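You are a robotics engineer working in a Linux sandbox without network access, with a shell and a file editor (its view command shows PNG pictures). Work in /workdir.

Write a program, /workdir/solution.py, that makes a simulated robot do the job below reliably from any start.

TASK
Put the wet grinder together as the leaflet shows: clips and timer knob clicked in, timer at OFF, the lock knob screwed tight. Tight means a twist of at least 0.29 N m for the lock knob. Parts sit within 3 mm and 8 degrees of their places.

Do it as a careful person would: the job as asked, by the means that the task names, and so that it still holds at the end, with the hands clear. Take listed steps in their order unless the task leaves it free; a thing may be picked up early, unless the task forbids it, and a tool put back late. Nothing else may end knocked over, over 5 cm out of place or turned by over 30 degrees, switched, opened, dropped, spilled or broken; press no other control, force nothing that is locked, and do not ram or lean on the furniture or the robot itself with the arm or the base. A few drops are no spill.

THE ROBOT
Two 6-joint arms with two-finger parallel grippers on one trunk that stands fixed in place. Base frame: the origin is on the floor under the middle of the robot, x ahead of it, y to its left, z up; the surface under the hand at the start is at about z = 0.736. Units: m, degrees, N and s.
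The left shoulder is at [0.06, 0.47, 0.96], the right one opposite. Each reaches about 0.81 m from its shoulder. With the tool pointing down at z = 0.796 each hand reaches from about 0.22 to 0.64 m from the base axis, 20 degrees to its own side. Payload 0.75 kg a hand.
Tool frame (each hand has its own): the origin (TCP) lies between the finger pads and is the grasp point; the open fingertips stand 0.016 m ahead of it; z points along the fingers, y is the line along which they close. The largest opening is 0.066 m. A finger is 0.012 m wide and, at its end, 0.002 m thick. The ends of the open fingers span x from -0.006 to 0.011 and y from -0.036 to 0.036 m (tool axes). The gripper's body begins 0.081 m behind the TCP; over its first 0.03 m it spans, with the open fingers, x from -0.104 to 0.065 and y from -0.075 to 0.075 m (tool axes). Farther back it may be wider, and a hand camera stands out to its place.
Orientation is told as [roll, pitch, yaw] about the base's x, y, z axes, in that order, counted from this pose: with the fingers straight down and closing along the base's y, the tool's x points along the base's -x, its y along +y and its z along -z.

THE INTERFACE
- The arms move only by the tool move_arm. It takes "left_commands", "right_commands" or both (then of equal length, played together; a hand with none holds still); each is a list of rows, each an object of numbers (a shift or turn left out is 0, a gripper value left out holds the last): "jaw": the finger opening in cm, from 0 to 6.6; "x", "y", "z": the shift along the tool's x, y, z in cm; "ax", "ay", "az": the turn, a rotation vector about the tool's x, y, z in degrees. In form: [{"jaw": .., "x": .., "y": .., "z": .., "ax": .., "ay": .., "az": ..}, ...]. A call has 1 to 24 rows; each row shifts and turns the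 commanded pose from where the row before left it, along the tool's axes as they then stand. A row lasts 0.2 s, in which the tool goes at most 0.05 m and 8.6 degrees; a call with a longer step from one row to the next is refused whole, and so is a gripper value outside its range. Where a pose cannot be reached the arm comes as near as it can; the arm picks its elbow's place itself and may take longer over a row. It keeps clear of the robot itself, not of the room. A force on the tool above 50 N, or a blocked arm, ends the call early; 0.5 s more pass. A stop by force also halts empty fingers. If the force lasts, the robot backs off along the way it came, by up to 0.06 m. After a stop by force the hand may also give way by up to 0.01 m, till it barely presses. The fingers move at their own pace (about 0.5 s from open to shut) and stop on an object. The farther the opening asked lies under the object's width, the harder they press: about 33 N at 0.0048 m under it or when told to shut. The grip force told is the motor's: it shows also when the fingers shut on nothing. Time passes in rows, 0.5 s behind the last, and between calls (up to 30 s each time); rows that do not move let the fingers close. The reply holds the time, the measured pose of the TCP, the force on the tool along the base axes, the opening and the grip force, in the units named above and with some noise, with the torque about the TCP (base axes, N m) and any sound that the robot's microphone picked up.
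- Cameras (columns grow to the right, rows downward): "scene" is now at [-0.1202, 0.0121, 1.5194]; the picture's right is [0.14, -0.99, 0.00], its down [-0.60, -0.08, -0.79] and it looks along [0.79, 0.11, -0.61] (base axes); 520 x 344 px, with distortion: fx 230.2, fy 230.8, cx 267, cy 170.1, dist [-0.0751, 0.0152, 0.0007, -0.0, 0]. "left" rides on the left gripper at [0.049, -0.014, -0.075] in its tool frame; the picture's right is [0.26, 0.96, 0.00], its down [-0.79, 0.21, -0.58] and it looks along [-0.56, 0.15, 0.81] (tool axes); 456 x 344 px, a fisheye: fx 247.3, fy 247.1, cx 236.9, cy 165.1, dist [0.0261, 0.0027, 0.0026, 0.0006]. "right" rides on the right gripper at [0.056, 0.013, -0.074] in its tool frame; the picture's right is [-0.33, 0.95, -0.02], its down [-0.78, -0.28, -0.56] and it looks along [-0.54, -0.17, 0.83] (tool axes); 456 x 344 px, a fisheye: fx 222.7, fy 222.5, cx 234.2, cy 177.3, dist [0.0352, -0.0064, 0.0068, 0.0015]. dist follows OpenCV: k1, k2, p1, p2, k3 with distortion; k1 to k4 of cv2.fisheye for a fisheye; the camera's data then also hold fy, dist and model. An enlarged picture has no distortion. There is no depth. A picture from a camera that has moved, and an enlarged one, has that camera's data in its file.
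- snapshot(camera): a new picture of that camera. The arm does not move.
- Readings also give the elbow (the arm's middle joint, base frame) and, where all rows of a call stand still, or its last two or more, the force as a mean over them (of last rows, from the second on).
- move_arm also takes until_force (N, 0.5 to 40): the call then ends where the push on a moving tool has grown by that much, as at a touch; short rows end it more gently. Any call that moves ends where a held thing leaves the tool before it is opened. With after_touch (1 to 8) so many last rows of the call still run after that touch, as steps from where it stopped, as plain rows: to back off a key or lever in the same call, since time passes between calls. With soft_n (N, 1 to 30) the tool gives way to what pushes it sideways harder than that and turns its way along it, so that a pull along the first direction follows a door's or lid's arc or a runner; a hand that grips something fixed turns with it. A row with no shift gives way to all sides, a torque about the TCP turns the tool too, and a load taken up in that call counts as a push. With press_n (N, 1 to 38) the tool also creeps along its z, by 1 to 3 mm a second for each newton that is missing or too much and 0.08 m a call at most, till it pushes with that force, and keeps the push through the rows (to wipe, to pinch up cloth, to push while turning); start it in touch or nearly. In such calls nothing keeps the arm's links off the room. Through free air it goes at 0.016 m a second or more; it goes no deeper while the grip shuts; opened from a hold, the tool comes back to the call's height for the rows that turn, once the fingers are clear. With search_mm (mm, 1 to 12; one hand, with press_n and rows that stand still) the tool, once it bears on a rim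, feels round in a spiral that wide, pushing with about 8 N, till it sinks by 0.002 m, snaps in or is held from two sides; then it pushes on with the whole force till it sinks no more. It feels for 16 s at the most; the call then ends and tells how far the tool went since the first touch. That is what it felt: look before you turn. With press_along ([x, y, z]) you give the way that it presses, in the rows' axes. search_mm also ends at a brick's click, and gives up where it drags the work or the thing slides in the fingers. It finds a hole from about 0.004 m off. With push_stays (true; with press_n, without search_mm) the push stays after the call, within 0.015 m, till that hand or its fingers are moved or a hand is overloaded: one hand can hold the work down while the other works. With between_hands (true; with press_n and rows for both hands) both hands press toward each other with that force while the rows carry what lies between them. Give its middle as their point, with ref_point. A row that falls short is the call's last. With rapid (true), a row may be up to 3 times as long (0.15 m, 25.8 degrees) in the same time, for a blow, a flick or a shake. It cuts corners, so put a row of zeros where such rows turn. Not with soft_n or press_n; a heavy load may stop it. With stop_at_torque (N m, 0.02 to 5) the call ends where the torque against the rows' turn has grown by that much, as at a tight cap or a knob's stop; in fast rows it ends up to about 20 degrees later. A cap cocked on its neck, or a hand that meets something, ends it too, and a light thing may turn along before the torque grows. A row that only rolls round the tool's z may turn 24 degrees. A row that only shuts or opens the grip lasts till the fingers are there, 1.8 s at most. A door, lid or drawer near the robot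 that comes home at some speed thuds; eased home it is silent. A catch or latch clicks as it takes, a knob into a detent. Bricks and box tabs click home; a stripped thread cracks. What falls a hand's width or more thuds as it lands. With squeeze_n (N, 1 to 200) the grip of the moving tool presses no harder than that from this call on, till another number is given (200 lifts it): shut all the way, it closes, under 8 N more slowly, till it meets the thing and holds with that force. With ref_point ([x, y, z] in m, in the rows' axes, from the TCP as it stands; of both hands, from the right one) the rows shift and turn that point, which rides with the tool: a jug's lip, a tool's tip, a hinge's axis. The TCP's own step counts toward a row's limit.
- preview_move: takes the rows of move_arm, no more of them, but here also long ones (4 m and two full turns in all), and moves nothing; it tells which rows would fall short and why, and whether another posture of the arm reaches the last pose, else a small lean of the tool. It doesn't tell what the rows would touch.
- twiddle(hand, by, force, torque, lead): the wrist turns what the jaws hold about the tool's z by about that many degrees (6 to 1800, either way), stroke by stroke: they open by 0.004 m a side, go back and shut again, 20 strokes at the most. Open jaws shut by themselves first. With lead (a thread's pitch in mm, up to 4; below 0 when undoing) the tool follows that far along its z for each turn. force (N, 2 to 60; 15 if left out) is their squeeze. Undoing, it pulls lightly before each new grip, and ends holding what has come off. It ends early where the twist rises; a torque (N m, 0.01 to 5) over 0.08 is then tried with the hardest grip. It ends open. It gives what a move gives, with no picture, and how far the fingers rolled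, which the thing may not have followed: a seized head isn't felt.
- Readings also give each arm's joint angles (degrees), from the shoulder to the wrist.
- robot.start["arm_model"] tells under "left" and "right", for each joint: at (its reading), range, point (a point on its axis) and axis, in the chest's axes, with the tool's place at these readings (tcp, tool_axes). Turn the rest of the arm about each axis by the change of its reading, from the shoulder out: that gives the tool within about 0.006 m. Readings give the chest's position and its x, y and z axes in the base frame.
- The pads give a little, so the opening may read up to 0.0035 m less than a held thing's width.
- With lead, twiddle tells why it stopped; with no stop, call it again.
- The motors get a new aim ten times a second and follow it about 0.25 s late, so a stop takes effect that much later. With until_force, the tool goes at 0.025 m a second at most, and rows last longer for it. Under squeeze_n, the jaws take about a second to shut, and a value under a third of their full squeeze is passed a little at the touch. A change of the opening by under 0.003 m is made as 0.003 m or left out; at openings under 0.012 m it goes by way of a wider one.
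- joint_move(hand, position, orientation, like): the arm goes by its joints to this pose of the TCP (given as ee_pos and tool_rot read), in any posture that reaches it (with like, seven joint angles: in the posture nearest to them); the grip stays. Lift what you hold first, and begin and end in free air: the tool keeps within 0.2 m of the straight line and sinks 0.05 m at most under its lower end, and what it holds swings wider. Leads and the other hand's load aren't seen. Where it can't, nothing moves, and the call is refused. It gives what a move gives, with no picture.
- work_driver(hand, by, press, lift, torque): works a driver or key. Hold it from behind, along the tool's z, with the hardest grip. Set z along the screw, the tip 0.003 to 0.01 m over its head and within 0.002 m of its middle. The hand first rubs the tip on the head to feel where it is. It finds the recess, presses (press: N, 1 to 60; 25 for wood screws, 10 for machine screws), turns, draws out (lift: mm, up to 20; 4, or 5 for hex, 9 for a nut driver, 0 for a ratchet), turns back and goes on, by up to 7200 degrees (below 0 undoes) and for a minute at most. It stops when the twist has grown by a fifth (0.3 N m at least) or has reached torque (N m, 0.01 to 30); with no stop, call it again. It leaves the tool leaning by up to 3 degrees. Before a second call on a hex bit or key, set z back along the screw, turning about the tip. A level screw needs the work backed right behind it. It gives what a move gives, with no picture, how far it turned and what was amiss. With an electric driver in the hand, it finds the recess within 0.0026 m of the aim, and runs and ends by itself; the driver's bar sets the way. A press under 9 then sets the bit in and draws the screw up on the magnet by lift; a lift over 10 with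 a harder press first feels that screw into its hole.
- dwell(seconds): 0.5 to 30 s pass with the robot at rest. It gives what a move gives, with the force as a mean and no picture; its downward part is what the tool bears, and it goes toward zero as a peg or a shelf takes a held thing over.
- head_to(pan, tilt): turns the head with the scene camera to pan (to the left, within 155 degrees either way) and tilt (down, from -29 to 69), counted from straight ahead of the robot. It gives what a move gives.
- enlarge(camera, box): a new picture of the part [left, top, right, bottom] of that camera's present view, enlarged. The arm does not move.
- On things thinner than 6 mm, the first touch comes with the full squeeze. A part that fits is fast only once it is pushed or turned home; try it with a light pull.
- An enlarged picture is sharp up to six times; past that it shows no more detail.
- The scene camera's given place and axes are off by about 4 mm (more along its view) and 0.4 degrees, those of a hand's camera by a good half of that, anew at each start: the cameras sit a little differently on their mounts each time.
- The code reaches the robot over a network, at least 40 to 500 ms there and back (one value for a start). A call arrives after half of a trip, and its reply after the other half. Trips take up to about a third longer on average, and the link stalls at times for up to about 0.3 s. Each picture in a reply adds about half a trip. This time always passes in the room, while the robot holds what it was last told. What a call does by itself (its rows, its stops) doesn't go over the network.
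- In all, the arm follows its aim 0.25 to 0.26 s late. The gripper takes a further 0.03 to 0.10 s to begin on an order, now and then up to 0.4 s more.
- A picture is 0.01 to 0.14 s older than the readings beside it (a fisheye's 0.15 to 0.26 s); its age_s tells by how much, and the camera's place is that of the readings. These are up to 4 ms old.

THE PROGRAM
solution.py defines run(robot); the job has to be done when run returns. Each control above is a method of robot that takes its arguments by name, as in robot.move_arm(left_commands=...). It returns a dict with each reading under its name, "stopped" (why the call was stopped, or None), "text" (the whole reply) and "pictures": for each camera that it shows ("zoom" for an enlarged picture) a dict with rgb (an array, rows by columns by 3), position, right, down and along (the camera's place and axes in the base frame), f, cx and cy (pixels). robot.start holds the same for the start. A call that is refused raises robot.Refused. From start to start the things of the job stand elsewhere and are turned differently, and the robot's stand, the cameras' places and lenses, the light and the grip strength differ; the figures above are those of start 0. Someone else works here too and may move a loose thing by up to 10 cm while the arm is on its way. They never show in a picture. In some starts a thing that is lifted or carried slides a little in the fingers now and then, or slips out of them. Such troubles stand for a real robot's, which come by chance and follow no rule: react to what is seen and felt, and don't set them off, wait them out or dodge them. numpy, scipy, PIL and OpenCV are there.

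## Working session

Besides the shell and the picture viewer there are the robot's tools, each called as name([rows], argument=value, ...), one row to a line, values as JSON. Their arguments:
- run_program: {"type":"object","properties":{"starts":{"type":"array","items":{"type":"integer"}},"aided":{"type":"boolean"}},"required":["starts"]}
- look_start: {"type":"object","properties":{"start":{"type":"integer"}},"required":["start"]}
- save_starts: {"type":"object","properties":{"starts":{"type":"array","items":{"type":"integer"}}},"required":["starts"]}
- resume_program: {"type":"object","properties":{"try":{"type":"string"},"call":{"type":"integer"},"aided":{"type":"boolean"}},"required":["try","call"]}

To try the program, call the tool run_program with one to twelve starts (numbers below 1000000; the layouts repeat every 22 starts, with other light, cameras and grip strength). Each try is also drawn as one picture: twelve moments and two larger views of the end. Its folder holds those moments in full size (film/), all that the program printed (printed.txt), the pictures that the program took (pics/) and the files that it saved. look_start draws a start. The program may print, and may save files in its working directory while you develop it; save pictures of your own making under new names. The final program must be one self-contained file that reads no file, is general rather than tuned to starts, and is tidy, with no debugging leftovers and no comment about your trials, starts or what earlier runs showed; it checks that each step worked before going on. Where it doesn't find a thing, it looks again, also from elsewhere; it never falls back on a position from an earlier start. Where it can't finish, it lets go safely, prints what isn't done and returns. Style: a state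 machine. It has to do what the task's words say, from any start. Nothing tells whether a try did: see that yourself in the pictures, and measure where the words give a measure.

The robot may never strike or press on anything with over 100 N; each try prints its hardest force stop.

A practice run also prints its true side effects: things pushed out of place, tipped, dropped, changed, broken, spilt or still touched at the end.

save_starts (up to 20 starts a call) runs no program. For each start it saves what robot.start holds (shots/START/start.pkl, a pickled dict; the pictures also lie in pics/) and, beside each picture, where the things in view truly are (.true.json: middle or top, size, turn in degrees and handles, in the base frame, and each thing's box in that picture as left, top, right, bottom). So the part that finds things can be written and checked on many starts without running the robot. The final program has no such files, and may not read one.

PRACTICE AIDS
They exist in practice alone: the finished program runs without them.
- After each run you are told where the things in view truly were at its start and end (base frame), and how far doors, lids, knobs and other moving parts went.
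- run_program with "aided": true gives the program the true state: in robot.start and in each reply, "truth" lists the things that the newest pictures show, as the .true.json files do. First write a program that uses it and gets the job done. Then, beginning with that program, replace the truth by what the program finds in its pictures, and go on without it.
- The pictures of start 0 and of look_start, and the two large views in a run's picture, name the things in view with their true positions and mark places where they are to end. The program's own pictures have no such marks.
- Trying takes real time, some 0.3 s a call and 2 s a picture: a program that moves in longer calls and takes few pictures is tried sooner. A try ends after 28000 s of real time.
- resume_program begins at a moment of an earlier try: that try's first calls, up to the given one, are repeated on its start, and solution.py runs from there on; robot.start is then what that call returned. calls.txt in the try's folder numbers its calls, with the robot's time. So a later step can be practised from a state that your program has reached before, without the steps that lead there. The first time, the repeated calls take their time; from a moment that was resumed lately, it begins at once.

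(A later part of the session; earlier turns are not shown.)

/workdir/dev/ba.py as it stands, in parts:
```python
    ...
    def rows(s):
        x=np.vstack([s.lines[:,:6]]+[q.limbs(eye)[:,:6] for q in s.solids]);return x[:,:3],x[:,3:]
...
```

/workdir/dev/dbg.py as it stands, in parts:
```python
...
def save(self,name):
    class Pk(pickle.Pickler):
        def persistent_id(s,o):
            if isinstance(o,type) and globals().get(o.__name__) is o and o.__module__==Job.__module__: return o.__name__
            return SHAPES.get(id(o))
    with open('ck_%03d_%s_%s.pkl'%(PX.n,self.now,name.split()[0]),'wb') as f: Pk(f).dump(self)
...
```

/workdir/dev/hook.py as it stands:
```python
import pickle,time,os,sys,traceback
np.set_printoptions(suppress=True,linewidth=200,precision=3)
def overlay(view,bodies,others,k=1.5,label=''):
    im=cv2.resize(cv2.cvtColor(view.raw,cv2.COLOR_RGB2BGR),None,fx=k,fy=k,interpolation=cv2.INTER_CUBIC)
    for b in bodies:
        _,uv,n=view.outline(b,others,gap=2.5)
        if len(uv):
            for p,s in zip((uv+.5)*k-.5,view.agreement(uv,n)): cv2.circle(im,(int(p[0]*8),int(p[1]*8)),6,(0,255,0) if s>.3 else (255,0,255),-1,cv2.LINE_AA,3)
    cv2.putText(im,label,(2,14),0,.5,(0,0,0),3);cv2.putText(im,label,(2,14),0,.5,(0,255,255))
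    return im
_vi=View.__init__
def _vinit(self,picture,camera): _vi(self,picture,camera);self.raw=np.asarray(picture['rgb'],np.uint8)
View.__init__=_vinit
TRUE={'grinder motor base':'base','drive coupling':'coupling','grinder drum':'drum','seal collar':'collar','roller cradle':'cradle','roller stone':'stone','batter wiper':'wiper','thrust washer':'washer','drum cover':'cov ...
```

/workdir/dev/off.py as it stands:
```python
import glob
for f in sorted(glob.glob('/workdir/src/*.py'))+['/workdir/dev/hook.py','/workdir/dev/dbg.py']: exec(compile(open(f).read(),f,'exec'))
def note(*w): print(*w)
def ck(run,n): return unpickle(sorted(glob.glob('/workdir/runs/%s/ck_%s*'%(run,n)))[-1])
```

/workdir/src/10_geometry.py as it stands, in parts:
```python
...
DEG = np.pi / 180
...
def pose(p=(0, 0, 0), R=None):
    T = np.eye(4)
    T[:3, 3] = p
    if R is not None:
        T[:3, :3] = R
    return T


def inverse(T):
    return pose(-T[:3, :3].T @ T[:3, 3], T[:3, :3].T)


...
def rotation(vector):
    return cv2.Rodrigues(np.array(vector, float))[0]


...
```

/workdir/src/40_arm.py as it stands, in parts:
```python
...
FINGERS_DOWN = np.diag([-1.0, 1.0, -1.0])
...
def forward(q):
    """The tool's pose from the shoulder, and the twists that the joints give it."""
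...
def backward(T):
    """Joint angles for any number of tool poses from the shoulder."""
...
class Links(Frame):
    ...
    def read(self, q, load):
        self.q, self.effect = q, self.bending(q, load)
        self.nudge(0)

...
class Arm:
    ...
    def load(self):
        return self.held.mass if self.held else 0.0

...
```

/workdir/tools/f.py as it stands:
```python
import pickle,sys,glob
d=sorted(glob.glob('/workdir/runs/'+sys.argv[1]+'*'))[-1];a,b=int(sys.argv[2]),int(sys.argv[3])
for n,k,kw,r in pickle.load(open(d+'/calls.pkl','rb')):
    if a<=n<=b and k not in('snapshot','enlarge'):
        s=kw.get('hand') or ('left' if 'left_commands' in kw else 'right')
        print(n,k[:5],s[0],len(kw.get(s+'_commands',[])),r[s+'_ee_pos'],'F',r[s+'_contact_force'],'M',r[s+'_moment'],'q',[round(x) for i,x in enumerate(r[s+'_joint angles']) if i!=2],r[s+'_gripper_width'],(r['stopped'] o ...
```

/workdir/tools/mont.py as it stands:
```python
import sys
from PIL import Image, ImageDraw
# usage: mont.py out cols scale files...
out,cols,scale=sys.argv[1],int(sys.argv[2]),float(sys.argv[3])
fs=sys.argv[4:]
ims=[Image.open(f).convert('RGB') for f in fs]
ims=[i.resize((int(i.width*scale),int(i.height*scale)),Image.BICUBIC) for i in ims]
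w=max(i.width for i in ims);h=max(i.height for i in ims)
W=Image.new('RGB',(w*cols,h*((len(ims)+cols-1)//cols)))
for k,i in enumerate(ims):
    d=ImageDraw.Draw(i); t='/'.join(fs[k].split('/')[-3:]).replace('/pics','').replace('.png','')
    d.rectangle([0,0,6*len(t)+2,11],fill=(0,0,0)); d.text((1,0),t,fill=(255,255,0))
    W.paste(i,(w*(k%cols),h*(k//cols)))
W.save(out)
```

```bash
cd /workdir && cat > /tmp/t.py <<'EOF'
exec(open('/workdir/dev/off.py').read())
D=[]
for d in sorted(glob.glob('/workdir/runs/040_*')):
    L=pickle.load(open(d+'/calls.pkl','rb'));aim={};prev=None
    for n,k,kw,r in L:
        if k=='joint_move': aim[kw['hand']]=pose(kw['position'],Rotation.from_euler('xyz',kw['orientation'],degrees=True).as_matrix()@FINGERS_DOWN)
        if k=='move_arm':
            s='left' if 'left_commands' in kw else 'right';sg=1 if s=='left' else -1;root=pose((.06,sg*.47,.96))
            Q=lambda r:np.array(r[s+'_joint angles'])[[0,1,3,4,5,6]]*[-sg,1,1,-sg,1,-sg]
            for i,w in enumerate(kw[s+'_commands']): aim[s]=aim[s]@pose([w.get(c,0)/100 for c in 'xyz'],rotation(np.radians([w.get('a'+c,0) for c in 'xyz'])))
            if not r['stopped'] and 'reach' not in r['text']: D.append(np.r_[Q(r),np.degrees(backward(inverse(root)@aim[s])),r[s+'_contact_force'],r[s+'_moment'],Q(r)-Q(prev),int(d.split('start')[1]),n,sg])
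        if 'left_ee_pos' in r: prev=r
D=np.array(D);np.save('/tmp/D.npy',D);print(len(D))
q=D[:,:6]*DEG;e=D[:,:6]-D[:,6:12];W=D[:,12:18];Js=np.array([forward(x)[1] for x in q])
tau=np.einsum('nij,ni->nj',Js,W)
for lo,hi in((25,35),(35,45),(45,55),(55,70),(70,140)):
    m=(D[:,2]>lo)&(D[:,2]<=hi)&(np.abs(e).max(1)<8)
    pred=np.array([np.linalg.solve(J.T,4.6*x) for J,x in zip(Js[m],e[m])])
    rad=np.c_[np.cos(q[m,0]),np.sin(q[m,0])];a=(pred[:,:2]*rad).sum(1);b=(W[m,:2]*rad).sum(1)
    c=np.polyfit(a,b,1);print(lo,hi,m.sum(),'radial gain',c,'res %.1f'%np.std(b-np.polyval(c,a)),'pct',np.percentile(b,[0,5,50,95,100]).round(), 'z',np.polyfit(pred[:,2],W[m,2],1))
m=(np.abs(e).max(1)<8)
for lam in(0,.01,.02,.03,.04,.05,.06,.08):
  o=[]
  for w in(.1,.2,.3,1):
    S=np.r_[1,1,1,w,w,w]
    pred=np.array([S*np.linalg.solve((S[:,None]*J)@(S[:,None]*J).T+lam**2*np.eye(6),(S[:,None]*J)@(4.6*x)) for J,x in zip(Js[m],e[m])])
    o.append(np.sqrt(((pred-W[m])[:,:3]**2).sum(1).mean()))
  print(lam,np.round(o,2))
EOF
python /tmp/t.py
```

```text
2016
25 35 99 radial gain [ 0.064 -5.483] res 23.1 pct [-39. -36.   1.  38.  44.] z [ 0.016 -2.198]
35 45 115 radial gain [ 0.174 -2.917] res 17.8 pct [-35. -32.   4.  38.  43.] z [ 0.115 -0.731]
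45 55 204 radial gain [ 0.25  -4.665] res 15.6 pct [-35. -29.   1.  33.  37.] z [0.213 0.446]
55 70 423 radial gain [ 0.167 -4.212] res 12.8 pct [-30. -24.   0.  22.  44.] z [0.493 2.102]
70 140 1156 radial gain [ 0.237 -1.578] res 9.0 pct [-24. -17.   2.  18.  43.] z [0.269 1.907]
0 [70.78 70.78 70.78 70.78]
0.01 [51.13 60.69 63.17 65.19]
0.02 [33.66 45.63 50.05 54.35]
0.03 [25.45 35.25 39.72 44.72]
0.04 [21.51 28.74 32.65 37.54]
0.05 [19.52 24.59 27.84 32.35]
0.06 [18.45 21.88 24.49 28.53]
0.08 [17.43 18.84 20.39 23.49]
```

```bash
cd /workdir && cat > /tmp/t.py <<'EOF'
exec(open('/workdir/dev/off.py').read())
D=np.load('/tmp/D.npy');q=D[:,:6]*DEG;e=D[:,:6]-D[:,6:12];m=(np.abs(e).max(1)<8);D=D[m];q=q[m];e=e[m]
W=D[:,12:18];Js=np.array([forward(x)[1] for x in q])
wt=6.1*np.sin(q[:,1]+11.2*DEG)+3.7*np.sin(q[:,1]+q[:,2])
def feats(i):
    F=np.zeros((6,12));F[range(6),range(6)]=e[i];F[1,6]=1;F[1,7]=wt[i];F[2,8]=1;F[2,9]=np.sin(q[i,1]+q[i,2]);F[4,10]=1;F[4,11]=np.sin(q[i,1]+q[i,2]+q[i,4]);return F
Fs=np.array([feats(i) for i in range(len(q))]);best=(9e9,)
for lam in(0,.01,.02,.03,.04,.05,.06,.08,.1):
  o=[]
  for w in(.1,.2,.3,.5,1):
    S=np.r_[1,1,1,w,w,w];JS=S[:,None]*Js
    P=S[:,None]*np.linalg.solve(JS@JS.transpose(0,2,1)+lam**2*np.eye(6),JS)
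    A=(P@Fs/S[:,None]).reshape(-1,12);c=np.linalg.lstsq(A,(W/S).ravel(),rcond=None)[0];r=(P@Fs@c-W)
    o.append(np.sqrt((r[:,:3]**2).sum(1).mean()));best=min(best,(o[-1],lam,w,c.round(2).tolist()))
  print(lam,np.round(o,2))
print(best)
EOF
python /tmp/t.py
```

```text
0 [16.13 14.48 13.84 13.42 13.22]
0.01 [15.8  14.3  13.7  13.32 13.13]
0.02 [15.16 13.87 13.37 13.05 12.88]
0.03 [14.5  13.39 12.98 12.71 12.56]
0.04 [13.9  12.99 12.63 12.4  12.26]
0.05 [13.38 12.67 12.35 12.14 12.01]
0.06 [12.96 12.43 12.16 11.96 11.83]
0.08 [12.37 12.13 11.92 11.75 11.63]
0.1 [12.02 11.96 11.82 11.68 11.58]
(np.float64(11.575073034554125), 0.1, 1, [2.44, 2.64, 3.92, -0.27, -1.56, -0.27, 0.38, -0.46, -0.29, -1.02, 0.02, 0.44])
```

```bash
cd /workdir && cat > /tmp/t2.py <<'EOF'
exec(open('/workdir/dev/off.py').read())
D=np.load('/tmp/D.npy');q=D[:,:6]*DEG;e=D[:,:6]-D[:,6:12];W=D[:,12:18];Js=np.array([forward(x)[1] for x in q]);tau=np.einsum('nij,ni->nj',Js,W)
idx=np.flatnonzero((D[:,2]<46)&(np.abs(D[:,19:21]).min(1)>1.0)&(D[:,24]==4))[:14]
for i in idx: print(int(D[i,25]),D[i,1:3],'dq',D[i,19:21].round(),'e',e[i,[1,2,4]].round(2),'tau',tau[i,[1,2,4]].round(1),'Fr %.0f Fz %.0f'%(W[i,:2]@[np.cos(q[i,0]),np.sin(q[i,0])],W[i,2]))
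Fr=W[:,0]*np.cos(q[:,0])+W[:,1]*np.sin(q[:,0])
for lo,hi in((25,31),(31,36),(36,42),(42,50),(50,60),(60,75),(75,100)):
    print(lo,hi,*['%+d%+d:%s'%(a,b,np.percentile(Fr[m],[10,50,90]).round().astype(int).tolist() if m.sum()>2 else '-') for a in(-1,1) for b in(-1,1) for m in [(D[:,2]>lo)&(D[:,2]<=hi)&(a*D[:,19]>.6)&(b*D[:,20]>.6)]])
EOF
python /tmp/t2.py
```

```text
116 [43.5 39.9] dq [ 16. -67.] e [ 3.26 -0.53  0.53] tau [-3.  -7.8 -7. ] Fr 37 Fz 7
118 [44.6 37.3] dq [ 1. -3.] e [ 0.33  0.82 -0.28] tau [4.2 7.6 6.4] Fr -33 Fz -9
131 [40.  45.3] dq [-12.  -6.] e [ 3.33 -0.13  0.41] tau [-2.1 -7.5 -6.6] Fr 36 Fz 6
155 [49.5 29.3] dq [ 10. -50.] e [-0.39  2.39 -1.07] tau [-1.3 -0.6  0.2] Fr 1 Fz 3
157 [47.9 41.9] dq [-2. 13.] e [0.63 0.25 0.05] tau [-1.4 -0.5  0.3] Fr -1 Fz 3
163 [48.2 41.7] dq [ 2. -6.] e [ 0.9   0.79 -0.1 ] tau [5.5 9.  6.7] Fr -35 Fz -8
165 [51.1 26.6] dq [  3. -15.] e [ 0.94  0.73 -0.2 ] tau [6.  7.6 6.4] Fr -33 Fz -11
177 [53.8 30.6] dq [ 2. -5.] e [ 3.08 -0.09  0.39] tau [-2.  -6.1 -7.4] Fr 39 Fz 4
183 [57.7 30.7] dq [ 5. -9.] e [ 0.24  1.18 -0.91] tau [1.3 4.6 5.7] Fr -31 Fz -0
185 [55.4 29.1] dq [-3. -1.] e [ 2.92  1.38 -0.57] tau [ 4.5  2.1 -0.4] Fr 2 Fz -8
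230 [47.8 34.2] dq [ 12. -52.] e [ 2.7   0.54 -0.11] tau [-2.9 -7.3 -7.1] Fr 38 Fz 6
233 [52.8 30.9] dq [ 5. -3.] e [ 0.3   0.91 -0.1 ] tau [3.  5.6 5.3] Fr -27 Fz -4
239 [54.1 28.3] dq [2. 2.] e [ 0.68 -0.72  0.48] tau [-3.8 -2.7 -0.9] Fr 7 Fz 7
245 [53.5 29.9] dq [2. 2.] e [ 0.46 -0.02  0.1 ] tau [-3.1 -2.4 -0.9] Fr 7 Fz 6
25 31 -1-1:[-1, 15, 28] -1+1:[-22, 25, 38] +1-1:[-35, -21, 8] +1+1:[7, 7, 10]
31 36 -1-1:- -1+1:[-1, 31, 38] +1-1:[-35, -17, 37] +1+1:[-31, -22, -5]
36 42 -1-1:[-1, 21, 39] -1+1:[12, 29, 35] +1-1:[-33, -29, 37] +1+1:-
42 50 -1-1:[-5, -1, 35] -1+1:[21, 32, 37] +1-1:[-28, -19, 30] +1+1:[-1, 1, 6]
50 60 -1-1:[-4, -1, 24] -1+1:[-26, 29, 32] +1-1:[-27, -14, 7] +1+1:[-2, 5, 11]
60 75 -1-1:[-4, 0, 2] -1+1:[-18, 22, 29] +1-1:[-23, -21, 4] +1+1:[2, 4, 10]
75 100 -1-1:[-11, -2, 3] -1+1:[5, 19, 26] +1-1:[-20, -16, -11] +1+1:[2, 5, 6]
```

```bash
cd /workdir && cat >> /tmp/t.py <<'EOF'
print('translational')
Jv=Js[:,:3]
for lam in(0,.01,.02,.03,.05):
    P=np.linalg.solve(Jv@Jv.transpose(0,2,1)+lam**2*np.eye(3),Jv);A=P@Fs;w=np.ones(len(A))
    for _ in range(8):
        c=np.linalg.lstsq((A*w[:,None,None]).reshape(-1,12),(W[:,:3]*w[:,None]).ravel(),rcond=None)[0];r=np.linalg.norm(A@c-W[:,:3],axis=1);w=1/np.sqrt(1+(r/3)**2)
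    print(lam,np.percentile(r,[50,90]).round(1),c.round(2))
P=np.linalg.solve(Jv@Jv.transpose(0,2,1)+.01**2*np.eye(3),Jv);A=P@Fs
for s in range(12):
  for sg in(-1,1):
    m=(D[:,24]==s)&(D[:,26]==sg)
    if m.sum()<25: continue
    w=np.ones(m.sum())
    for _ in range(8):
        c=np.linalg.lstsq((A[m]*w[:,None,None]).reshape(-1,12),(W[m,:3]*w[:,None]).ravel(),rcond=None)[0];r=np.linalg.norm(A[m]@c-W[m,:3],axis=1);w=1/np.sqrt(1+(r/3)**2)
    print(s,sg,m.sum(),np.percentile(r,[50,90]).round(1),c[[0,1,2,4,6,7,8,9]].round(1))
EOF
python /tmp/t.py | sed -n '/transl/,$p'
```

```text
translational
0 [ 6.8 19.5] [ 2.48  2.62  6.14  2.23  3.43  0.   -0.55 -0.33  0.15 -3.07  0.08 -0.72]
0.01 [ 6.8 19.5] [ 2.49  2.63  6.15  2.23  3.43  0.   -0.55 -0.33  0.15 -3.07  0.08 -0.72]
0.02 [ 6.8 19.5] [ 2.49  2.64  6.18  2.24  3.44 -0.   -0.55 -0.33  0.16 -3.09  0.08 -0.73]
0.03 [ 6.8 19.5] [ 2.49  2.66  6.23  2.25  3.46  0.   -0.56 -0.33  0.16 -3.11  0.08 -0.74]
0.05 [ 6.7 19.6] [ 2.5   2.71  6.39  2.29  3.53  0.   -0.57 -0.34  0.18 -3.18  0.07 -0.77]
0 1 41 [ 4.9 10.7] [ 3.6  2.8  3.8 -0.4 -1.9 -0.2 -0.3 -2.1]
1 -1 41 [ 7.4 16.4] [ 2.6  3.3  9.6  3.1 -5.6  0.1  4.5 -5.7]
1 1 154 [ 8.4 18.5] [  2.5   4.1   8.    8.8  -3.6  -0.  -21.9  18. ]
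2 -1 37 [ 4.7 22.2] [ 2.1  2.2  5.9  5.6 -1.4 -0.2  0.7 -3.4]
3 -1 232 [ 6.2 20.2] [ 1.7  2.2  5.1  3.1 -0.2 -0.3  3.  -5.9]
3 1 264 [ 6.6 14.5] [ 2.5  3.3  6.6  4.7  0.7 -0.6  0.2 -4.1]
4 -1 245 [ 7.4 23.9] [ 1.4  2.7  7.4  2.7  0.2 -0.4 -0.2 -3.6]
4 1 72 [ 5.2 15.4] [ 2.5  2.8  6.6  2.5 -1.6 -0.2 -2.2 -0.4]
5 1 59 [3.1 8.1] [  0.7   0.7   5.8   5.5  -0.5  -0.3 -12.2  10. ]
6 -1 58 [ 5.4 19.5] [ 2.5  2.3  6.9  3.1 -2.8 -0.2  3.6 -5.5]
6 1 36 [ 5.7 12. ] [ 1.7  3.2  7.7  1.1 -0.2 -0.5  4.8 -8.7]
7 1 32 [ 5.1 11.1] [ 2.9  2.7  7.9  4.9 -1.6 -0.3  0.2 -0.6]
8 -1 81 [ 6.7 26.9] [-0.   1.9  6.5  5.8  1.6 -0.4  4.2 -8.7]
8 1 48 [ 5.1 13.6] [ 2.5  3.   8.3 -0.6 -1.8 -0.3 -0.1 -1.5]
9 -1 100 [ 5.8 11.6] [ 2.5  2.4  5.1  3.2 -0.6 -0.4 -1.  -1.4]
9 1 25 [ 4.3 16.7] [ 1.2  3.5  6.1  1.1 -4.   0.3  0.9 -2.8]
10 -1 82 [ 5.6 14.4] [ 3.2  1.8  7.8  7.6  0.7 -0.5  2.8 -5.5]
10 1 26 [ 6.5 13.9] [ 2.   2.6  6.5  6.   0.9 -0.5 -0.2 -1.8]
11 -1 252 [ 7.2 23.7] [ 1.   2.3  6.9  3.5  0.  -0.3 -2.  -1.2]
11 1 65 [ 8.9 21.9] [ 1.1  3.   6.6  1.8  1.7 -0.5  1.5 -6.6]
```

```bash
cd /workdir && sed -i '/^for lam in(0,.01,.02,.03,.04/,$d' /tmp/t.py && cat >> /tmp/t.py <<'EOF'
for name,back in(('tcp',0),('mid',.1),('wrist',.2)):
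  Jv=np.array([(J[:3]+np.cross(J[3:].T,-back*forward(x)[0][:3,2]).T)*[1,1,1,0,0,0] for J,x in zip(Js,q)])
  for lam in(0,.03,.05):
    P=np.linalg.solve(Jv@Jv.transpose(0,2,1)+lam**2*np.eye(3),Jv);A=P@Fs;w=np.ones(len(A))
    for _ in range(8):
        c=np.linalg.lstsq((A*w[:,None,None]).reshape(-1,12),(W[:,:3]*w[:,None]).ravel(),rcond=None)[0];r=np.linalg.norm(A@c-W[:,:3],axis=1);w=1/np.sqrt(1+(r/3)**2)
    print(name,lam,np.percentile(r,[50,90]).round(1),c.round(2))
EOF
python /tmp/t.py
```

```text
tcp 0 [ 8.1 20.6] [ 2.44  2.01  2.97  0.    0.    0.   -0.81 -0.26 -0.59 -0.93  0.    0.  ]
tcp 0.03 [ 8.  20.5] [ 2.46  2.06  3.08  0.    0.    0.   -0.84 -0.26 -0.57 -0.98  0.    0.  ]
tcp 0.05 [ 7.9 20.4] [ 2.48  2.16  3.29 -0.   -0.    0.   -0.89 -0.26 -0.52 -1.07  0.    0.  ]
mid 0 [ 7.2 20.7] [ 2.22  1.96  2.73  0.    0.   -0.   -0.04 -0.33 -0.24 -1.01  0.    0.  ]
mid 0.03 [ 7.  20.6] [ 2.24  2.04  2.91  0.    0.    0.   -0.1  -0.33 -0.24 -1.04  0.    0.  ]
mid 0.05 [ 6.9 20.3] [ 2.27  2.17  3.21  0.   -0.    0.   -0.2  -0.33 -0.24 -1.11  0.    0.  ]
wrist 0 [ 7.7 21.3] [ 1.94  1.57  1.58  0.    0.    0.    1.21 -0.45 -0.04 -0.92  0.    0.  ]
wrist 0.03 [ 7.  21.2] [ 2.    1.9   2.06  0.   -0.   -0.    0.85 -0.43 -0.2  -0.74  0.    0.  ]
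wrist 0.05 [ 6.6 20.3] [ 2.06  2.19  2.63  0.   -0.   -0.    0.56 -0.42 -0.32 -0.67  0.    0.  ]
```

```bash
cd /workdir
python tools/rows.py 040_start10 $(grep -m1 TROUBLE runs/040_start10/log.txt | cut -d' ' -f1); python tools/rows.py 040_start8 $(grep -m1 "TROUBLE the right arm was" runs/040_start8/log.txt | cut -d' ' -f1); grep -A22 "== carry drum" runs/040_start7/log.txt | grep -v "==" | head -16 | cut -c1-140; python tools/f.py 040_start7 104 114 | cut -c1-170
```

```text
158 from [ 55.2  47.4  31.9  -0.5 100.2 145. ] [0.38, -0.0134, 0.9755] [1.5, 2.6, 0.8]
   1 [ 54.9  42.8  34.1  -0.1  98.2 144.8] [ 0.38  -0.014  1.008]
   2 [ 54.7  41.4  38.5   0.5  94.5 144.3] [ 0.381 -0.014  0.999]
   3 [ 54.4  40.1  43.2   1.3  90.3 143.8] [ 0.382 -0.013  0.988]
   4 [ 54.1  39.1  47.1   2.1  86.4 143.2] [ 0.383 -0.012  0.977]
   5 [ 53.9  38.6  49.9   2.7  83.5 142.7] [ 0.383 -0.011  0.968]
 to [ 55.   47.3  38.7   0.1  95.4 144.7] [0.378, -0.0149, 0.941] [-0.1, -0.5, -4.0] row 4 (right hand): the force on the tool passed 
216 from [55.6 51.1 26.1 -3.3 93.8  7.5] [0.406, 0.0141, 0.9715] [-19.2, -26.7, -13.7]
   1 [55.5 46.5 28.3 -3.2 91.7  7.4] [0.405 0.014 1.008]
   2 [55.5 45.5 32.1 -2.9 88.9  7.4] [0.405 0.015 0.998]
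   3 [55.4 44.8 35.9 -2.8 85.9  7.3] [0.407 0.015 0.985]
   4 [55.3 44.5 38.4 -2.7 83.8  7.3] [0.407 0.015 0.975]
   5 [55.3 44.4 39.6 -2.6 82.8  7.2] [0.407 0.016 0.97 ]
 to [55.6 51.1 35.1 -3.  87.3  7.4] [0.4038, 0.0134, 0.9232] [-9.7, -14.3, -9.6] row 5 (right hand): the force on the tool passed 
109 178s   look 2 base:0.04/67 drum:0.89/101  base[-1.6, 2.3, -0.8] drum[-1.8, 0.9, -2.8]
109 178s   look 2 base:0.08/70 drum:0.88/101  base[-1.6, 2.3, -0.8] drum[-1.8, 0.9, -2.9]
109 178s TROUBLE the base has moved
110 178s   look 2 base:0.91/157  base[-4.4, 1.4, -0.8]
110 178s   look 2 base:0.91/157  base[-4.4, 1.4, -0.8]
110 178s   look 2 base:0.91/157  base[-4.4, 1.4, -0.8]
112 190s TROUBLE the left arm was stopped: stopped in row 23 (left hand): the force on the tool passed its limit at 50 N (the readings are f
113 190s   look 2 base:0.82/240  base[-3.8, 1.4, -0.8]
113 190s   look 2 base:0.82/240  base[-3.8, 1.4, -0.8]
113 190s   look 2 base:0.82/240  base[-3.8, 1.4, -0.8]
115 194s TROUBLE the left arm was stopped: stopped in row 9 (left hand): the force on the tool passed its limit at 50 N (the readings are fr
116 194s   look 2 base:0.84/247  base[-3.6, 1.5, -0.8]
116 194s   look 2 base:0.84/247  base[-3.6, 1.5, -0.8]
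116 194s   look 2 base:0.84/247  base[-3.6, 1.5, -0.8]
118 198s TROUBLE the left arm was stopped: stopped in row 7 (left hand): the force on the tool passed its limit at 50 N (the readings are fr
119 198s   look 2 base:0.84/285  base[-3.8, 1.5, -0.7]
104 move_ l 24 [0.3912, 0.2697, 0.9481] F [0.6, 1.1, -21.9] M [-0.33, -0.21, -0.17] q [45, 12, 101, -28, 75, -70] 0.0212 
105 move_ l 24 [0.4141, 0.2132, 1.0387] F [-13.8, 15.6, -16.6] M [0.1, 0.27, 0.17] q [48, 13, 81, -28, 86, -89] 0.0212 
106 move_ l 24 [0.4029, 0.0897, 1.0899] F [-0.3, 1.7, -21.1] M [-0.26, -0.08, -0.07] q [57, 21, 60, -23, 84, -119] 0.0212 
107 move_ l 24 [0.4027, 0.0166, 1.0382] F [2.8, -4.6, -0.9] M [0.27, 0.43, 0.1] q [60, 29, 56, -20, 75, -128] 0.0212 
108 move_ l 9 [0.4095, 0.0006, 0.9987] F [-6.0, 10.7, -9.4] M [0.17, 0.45, 0.17] q [60, 34, 56, -20, 71, -127] 0.0212 
111 move_ l 24 [0.4138, 0.0194, 1.0796] F [22.3, -37.1, 4.9] M [-0.04, 0.4, -0.05] q [59, 36, 36, -21, 90, -128] 0.0212 
112 move_ l 24 [0.3946, 0.1103, 1.0732] F [-17.9, 26.7, -25.5] M [-0.25, -0.22, -0.09] q [56, 37, 36, -25, 114, -81] 0.0212 row 23 (left hand): the force on the tool pass
114 joint l 0 [0.3946, 0.1092, 1.0723] F [-9.6, 15.6, -22.2] M [-0.15, -0.15, -0.08] q [56, 37, 36, -24, 114, -81] 0.0212 
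```

```bash
cd /workdir && grep -A42 "== carry drum" runs/040_start9/log.txt | grep -v "==" | head -32 | cut -c1-140
```

```text
178 253s   look 1 drum:0.78/396  drum[3.5, -1.6, 6.3]
178 253s align [-0.3, 1.7, -5.8, 1.0, 0.4, 0.2] [-1.2, 0.2, 0.9, 0.1, -0.5, 0.2]
182 261s insert 99.6 [0.7, -0.8, 96.2] [18.7, -27.2, -6.9]
183 266s insert 0.0 [1.8, -1.6, 6.7] [6.8, -7.3, 9.7]
184 269s the left arm was stopped: stopped in row 14 (left hand): the arm was blocked; th
184 269s TROUBLE the drum does not go into its place
185 269s   look 1 base:0.88/146  base[1.2, -1.0, -0.3]
185 269s   look 1 base:0.88/146  base[1.0, -1.0, -0.3]
185 269s   look 1 base:0.88/146  base[1.0, -1.0, -0.3]
187 274s TROUBLE the left arm was stopped: stopped in row 14 (left hand): the held thing left the tool; the commanded pose is now the measur
187 274s TROUBLE the drum has slipped out of the fingers
192 280s   look 2 base:0.61/251 coup:0.21/48  base[2.0, -0.9, -0.3]
192 280s   look 2 base:0.61/251 coup:0.21/48  base[1.9, -0.9, -0.3]
192 280s   look 2 base:0.61/251 coup:0.21/48  base[1.9, -0.9, -0.3]
193 280s   look 2 base:0.60/251 coup:0.26/46  base[1.9, -0.9, -0.3]
193 280s   look 2 base:0.60/251 coup:0.27/46  base[1.9, -0.9, -0.3]
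193 280s   look 2 base:0.60/251 coup:0.27/46  base[1.9, -0.9, -0.3]
196 280s plan drum right 4.5 25.6 False 0.0
198 288s   look 4 base:0.36/121 drum:0.36/274 slee:0.11/20  base[2.9, -0.3, -0.6] drum[10.7, 2.7, -9.4]
200 290s   look 4 base:0.36/117 drum:0.42/359 slee:0.14/18 cove:0.00/0  base[2.9, -0.3, -0.5] drum[12.2, 2.8, -8.8]
204 295s at grip [4.2, 0.8, 24.9]
204 295s TROUBLE the fingers did not get hold of the drum
205 297s TROUBLE the right arm was stopped: out of reach
210 305s   look 2 base:0.61/251 coup:0.24/48  base[2.7, -0.2, -0.5]
210 305s   look 2 base:0.61/251 coup:0.24/48  base[2.7, -0.2, -0.5]
210 305s   look 2 base:0.61/251 coup:0.24/48  base[2.7, -0.2, -0.5]
```

```bash
cd /workdir && grep "look\|==" runs/040_start9/log.txt | awk '$1<180' | cut -c1-125 | awk 'NR<12 || NR>34' | head -36; python tools/mont.py /tmp/m.png 2 0.7 runs/040_start7/v109.jpg runs/040_start7/v110.jpg runs/040_start9/v178.jpg runs/040_start9/v198.jpg
```

```text
0 0s == survey coupling cpu 1
12 4s == calibrate coupling cpu 13
14 19s   look 3 base:0.83/44  base[-2.7, -0.2, 2.2]
20 24s   look 3 base:0.49/103  base[1.0, -0.3, -0.2]
22 27s   look 3 base:0.88/24  base[0.7, -0.6, -0.0]
24 30s   look 7 base:0.70/263 crad:0.37/287 wipe:0.38/44  base[1.2, -2.1, 0.3]
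31 38s   look 13 base:0.92/65 coup:0.80/74 crad:0.48/414  base[1.2, -2.2, 0.0] coup[-0.9, -2.0, -0.5]
33 41s   look 15 base:0.81/90 coup:0.89/77 crad:0.34/373 slee:0.05/37 cove:0.05/9  base[2.5, -3.0, -1.8] coup[0.8, -3.5, -2.4
35 44s   look 13 base:0.87/117 coup:0.82/52 crad:0.19/222  base[1.9, -2.3, -1.6] coup[0.2, -2.4, -2.2]
37 48s   look 11 base:0.81/306 coup:0.76/15 drum:0.38/14 crad:0.55/422 slee:0.03/52  base[2.0, -2.0, -1.4] coup[0.4, -1.9, -2
37 48s == pull_base coupling cpu 21
106 127s   look 3 base:0.82/321  base[2.9, -1.3, -0.8]
108 130s   look 3 base:0.83/436  base[3.1, -1.7, -0.9]
114 136s   look 3 base:0.87/263 slee:-0.01/43  base[3.2, -0.8, -1.0]
117 140s   look 4 base:0.80/351 slee:-0.00/41  base[3.5, -2.1, -0.8]
117 140s == pull_base coupling cpu 31
119 142s   look 3 base:0.81/316  base[2.9, -1.3, -0.7]
121 144s   look 3 base:0.83/436  base[2.6, -1.4, -0.8]
127 150s   look 3 base:0.86/259 slee:-0.01/46  base[2.9, -0.8, -1.0]
130 154s   look 4 base:0.79/352 slee:0.00/41  base[3.1, -1.9, -0.8]
130 154s == pull_base coupling cpu 33
132 156s   look 3 base:0.81/323  base[2.8, -1.4, -0.8]
134 158s   look 3 base:0.83/433  base[2.7, -1.7, -0.9]
140 164s   look 4 base:0.87/264 slee:-0.02/51 cove:-0.40/10  base[2.6, -1.1, -1.0]
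143 168s   look 4 base:0.79/346 slee:-0.00/50  base[2.5, -2.3, -0.8]
143 168s == pull_base coupling cpu 34
143 168s == choose coupling cpu 34
143 168s == pick coupling cpu 35
145 174s   look 12 base:0.87/8 coup:0.90/185 crad:0.43/10  base[2.8, -1.9, -0.5] coup[1.6, -1.7, -2.7]
149 180s == carry coupling cpu 36
150 184s == align coupling cpu 36
151 184s   look 5 base:0.82/302 coup:0.74/181 crad:0.61/223  base[2.7, -1.5, -0.4] coup[5.1, -1.0, -1.0]
153 187s == insert coupling cpu 36
155 192s == release coupling cpu 36
159 197s   look 5 base:0.88/365 coup:0.82/113 crad:0.47/128  base[2.5, -1.5, -0.6] coup[3.6, -0.8, -2.2]
159 197s == choose coupling cpu 37
```

View /tmp/m.png

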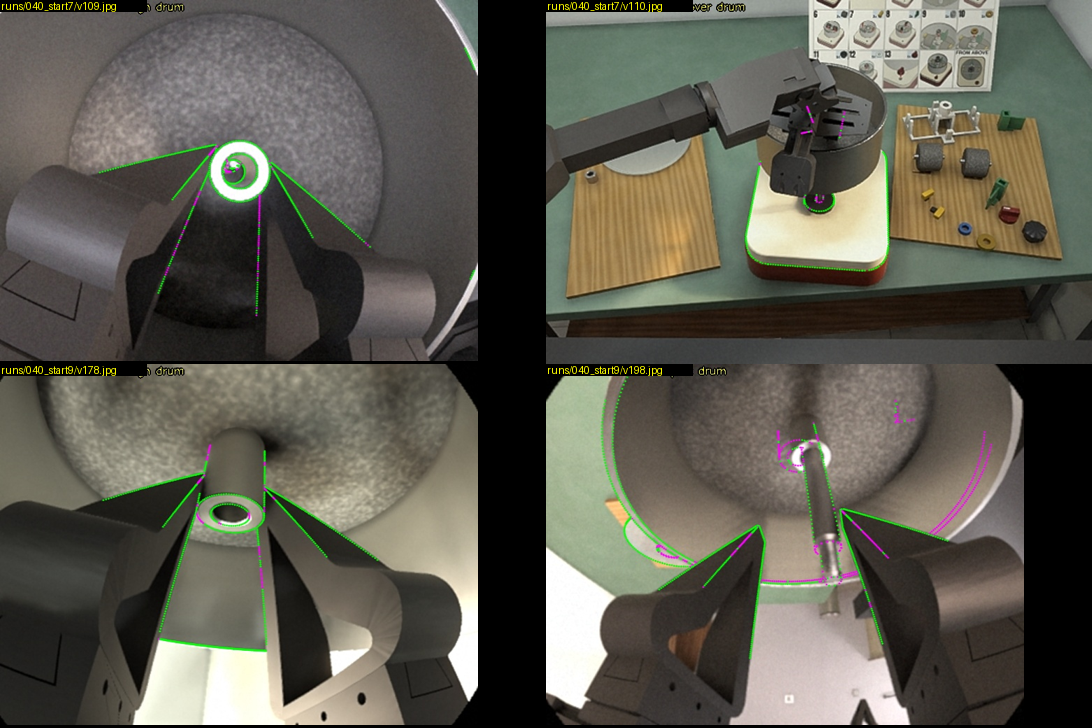

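```bash
cd /workdir && wc src/*.py
```

```text
   282   1505  10962 src/10_geometry.py
   186   1309   9211 src/20_models.py
   386   2113  17687 src/30_vision.py
   261   1564  12387 src/40_arm.py
   333   2080  17809 src/50_scene.py
   341   2486  19614 src/60_planner.py
   503   2618  23672 src/70_job.py
  2292  13675 111342 total
```

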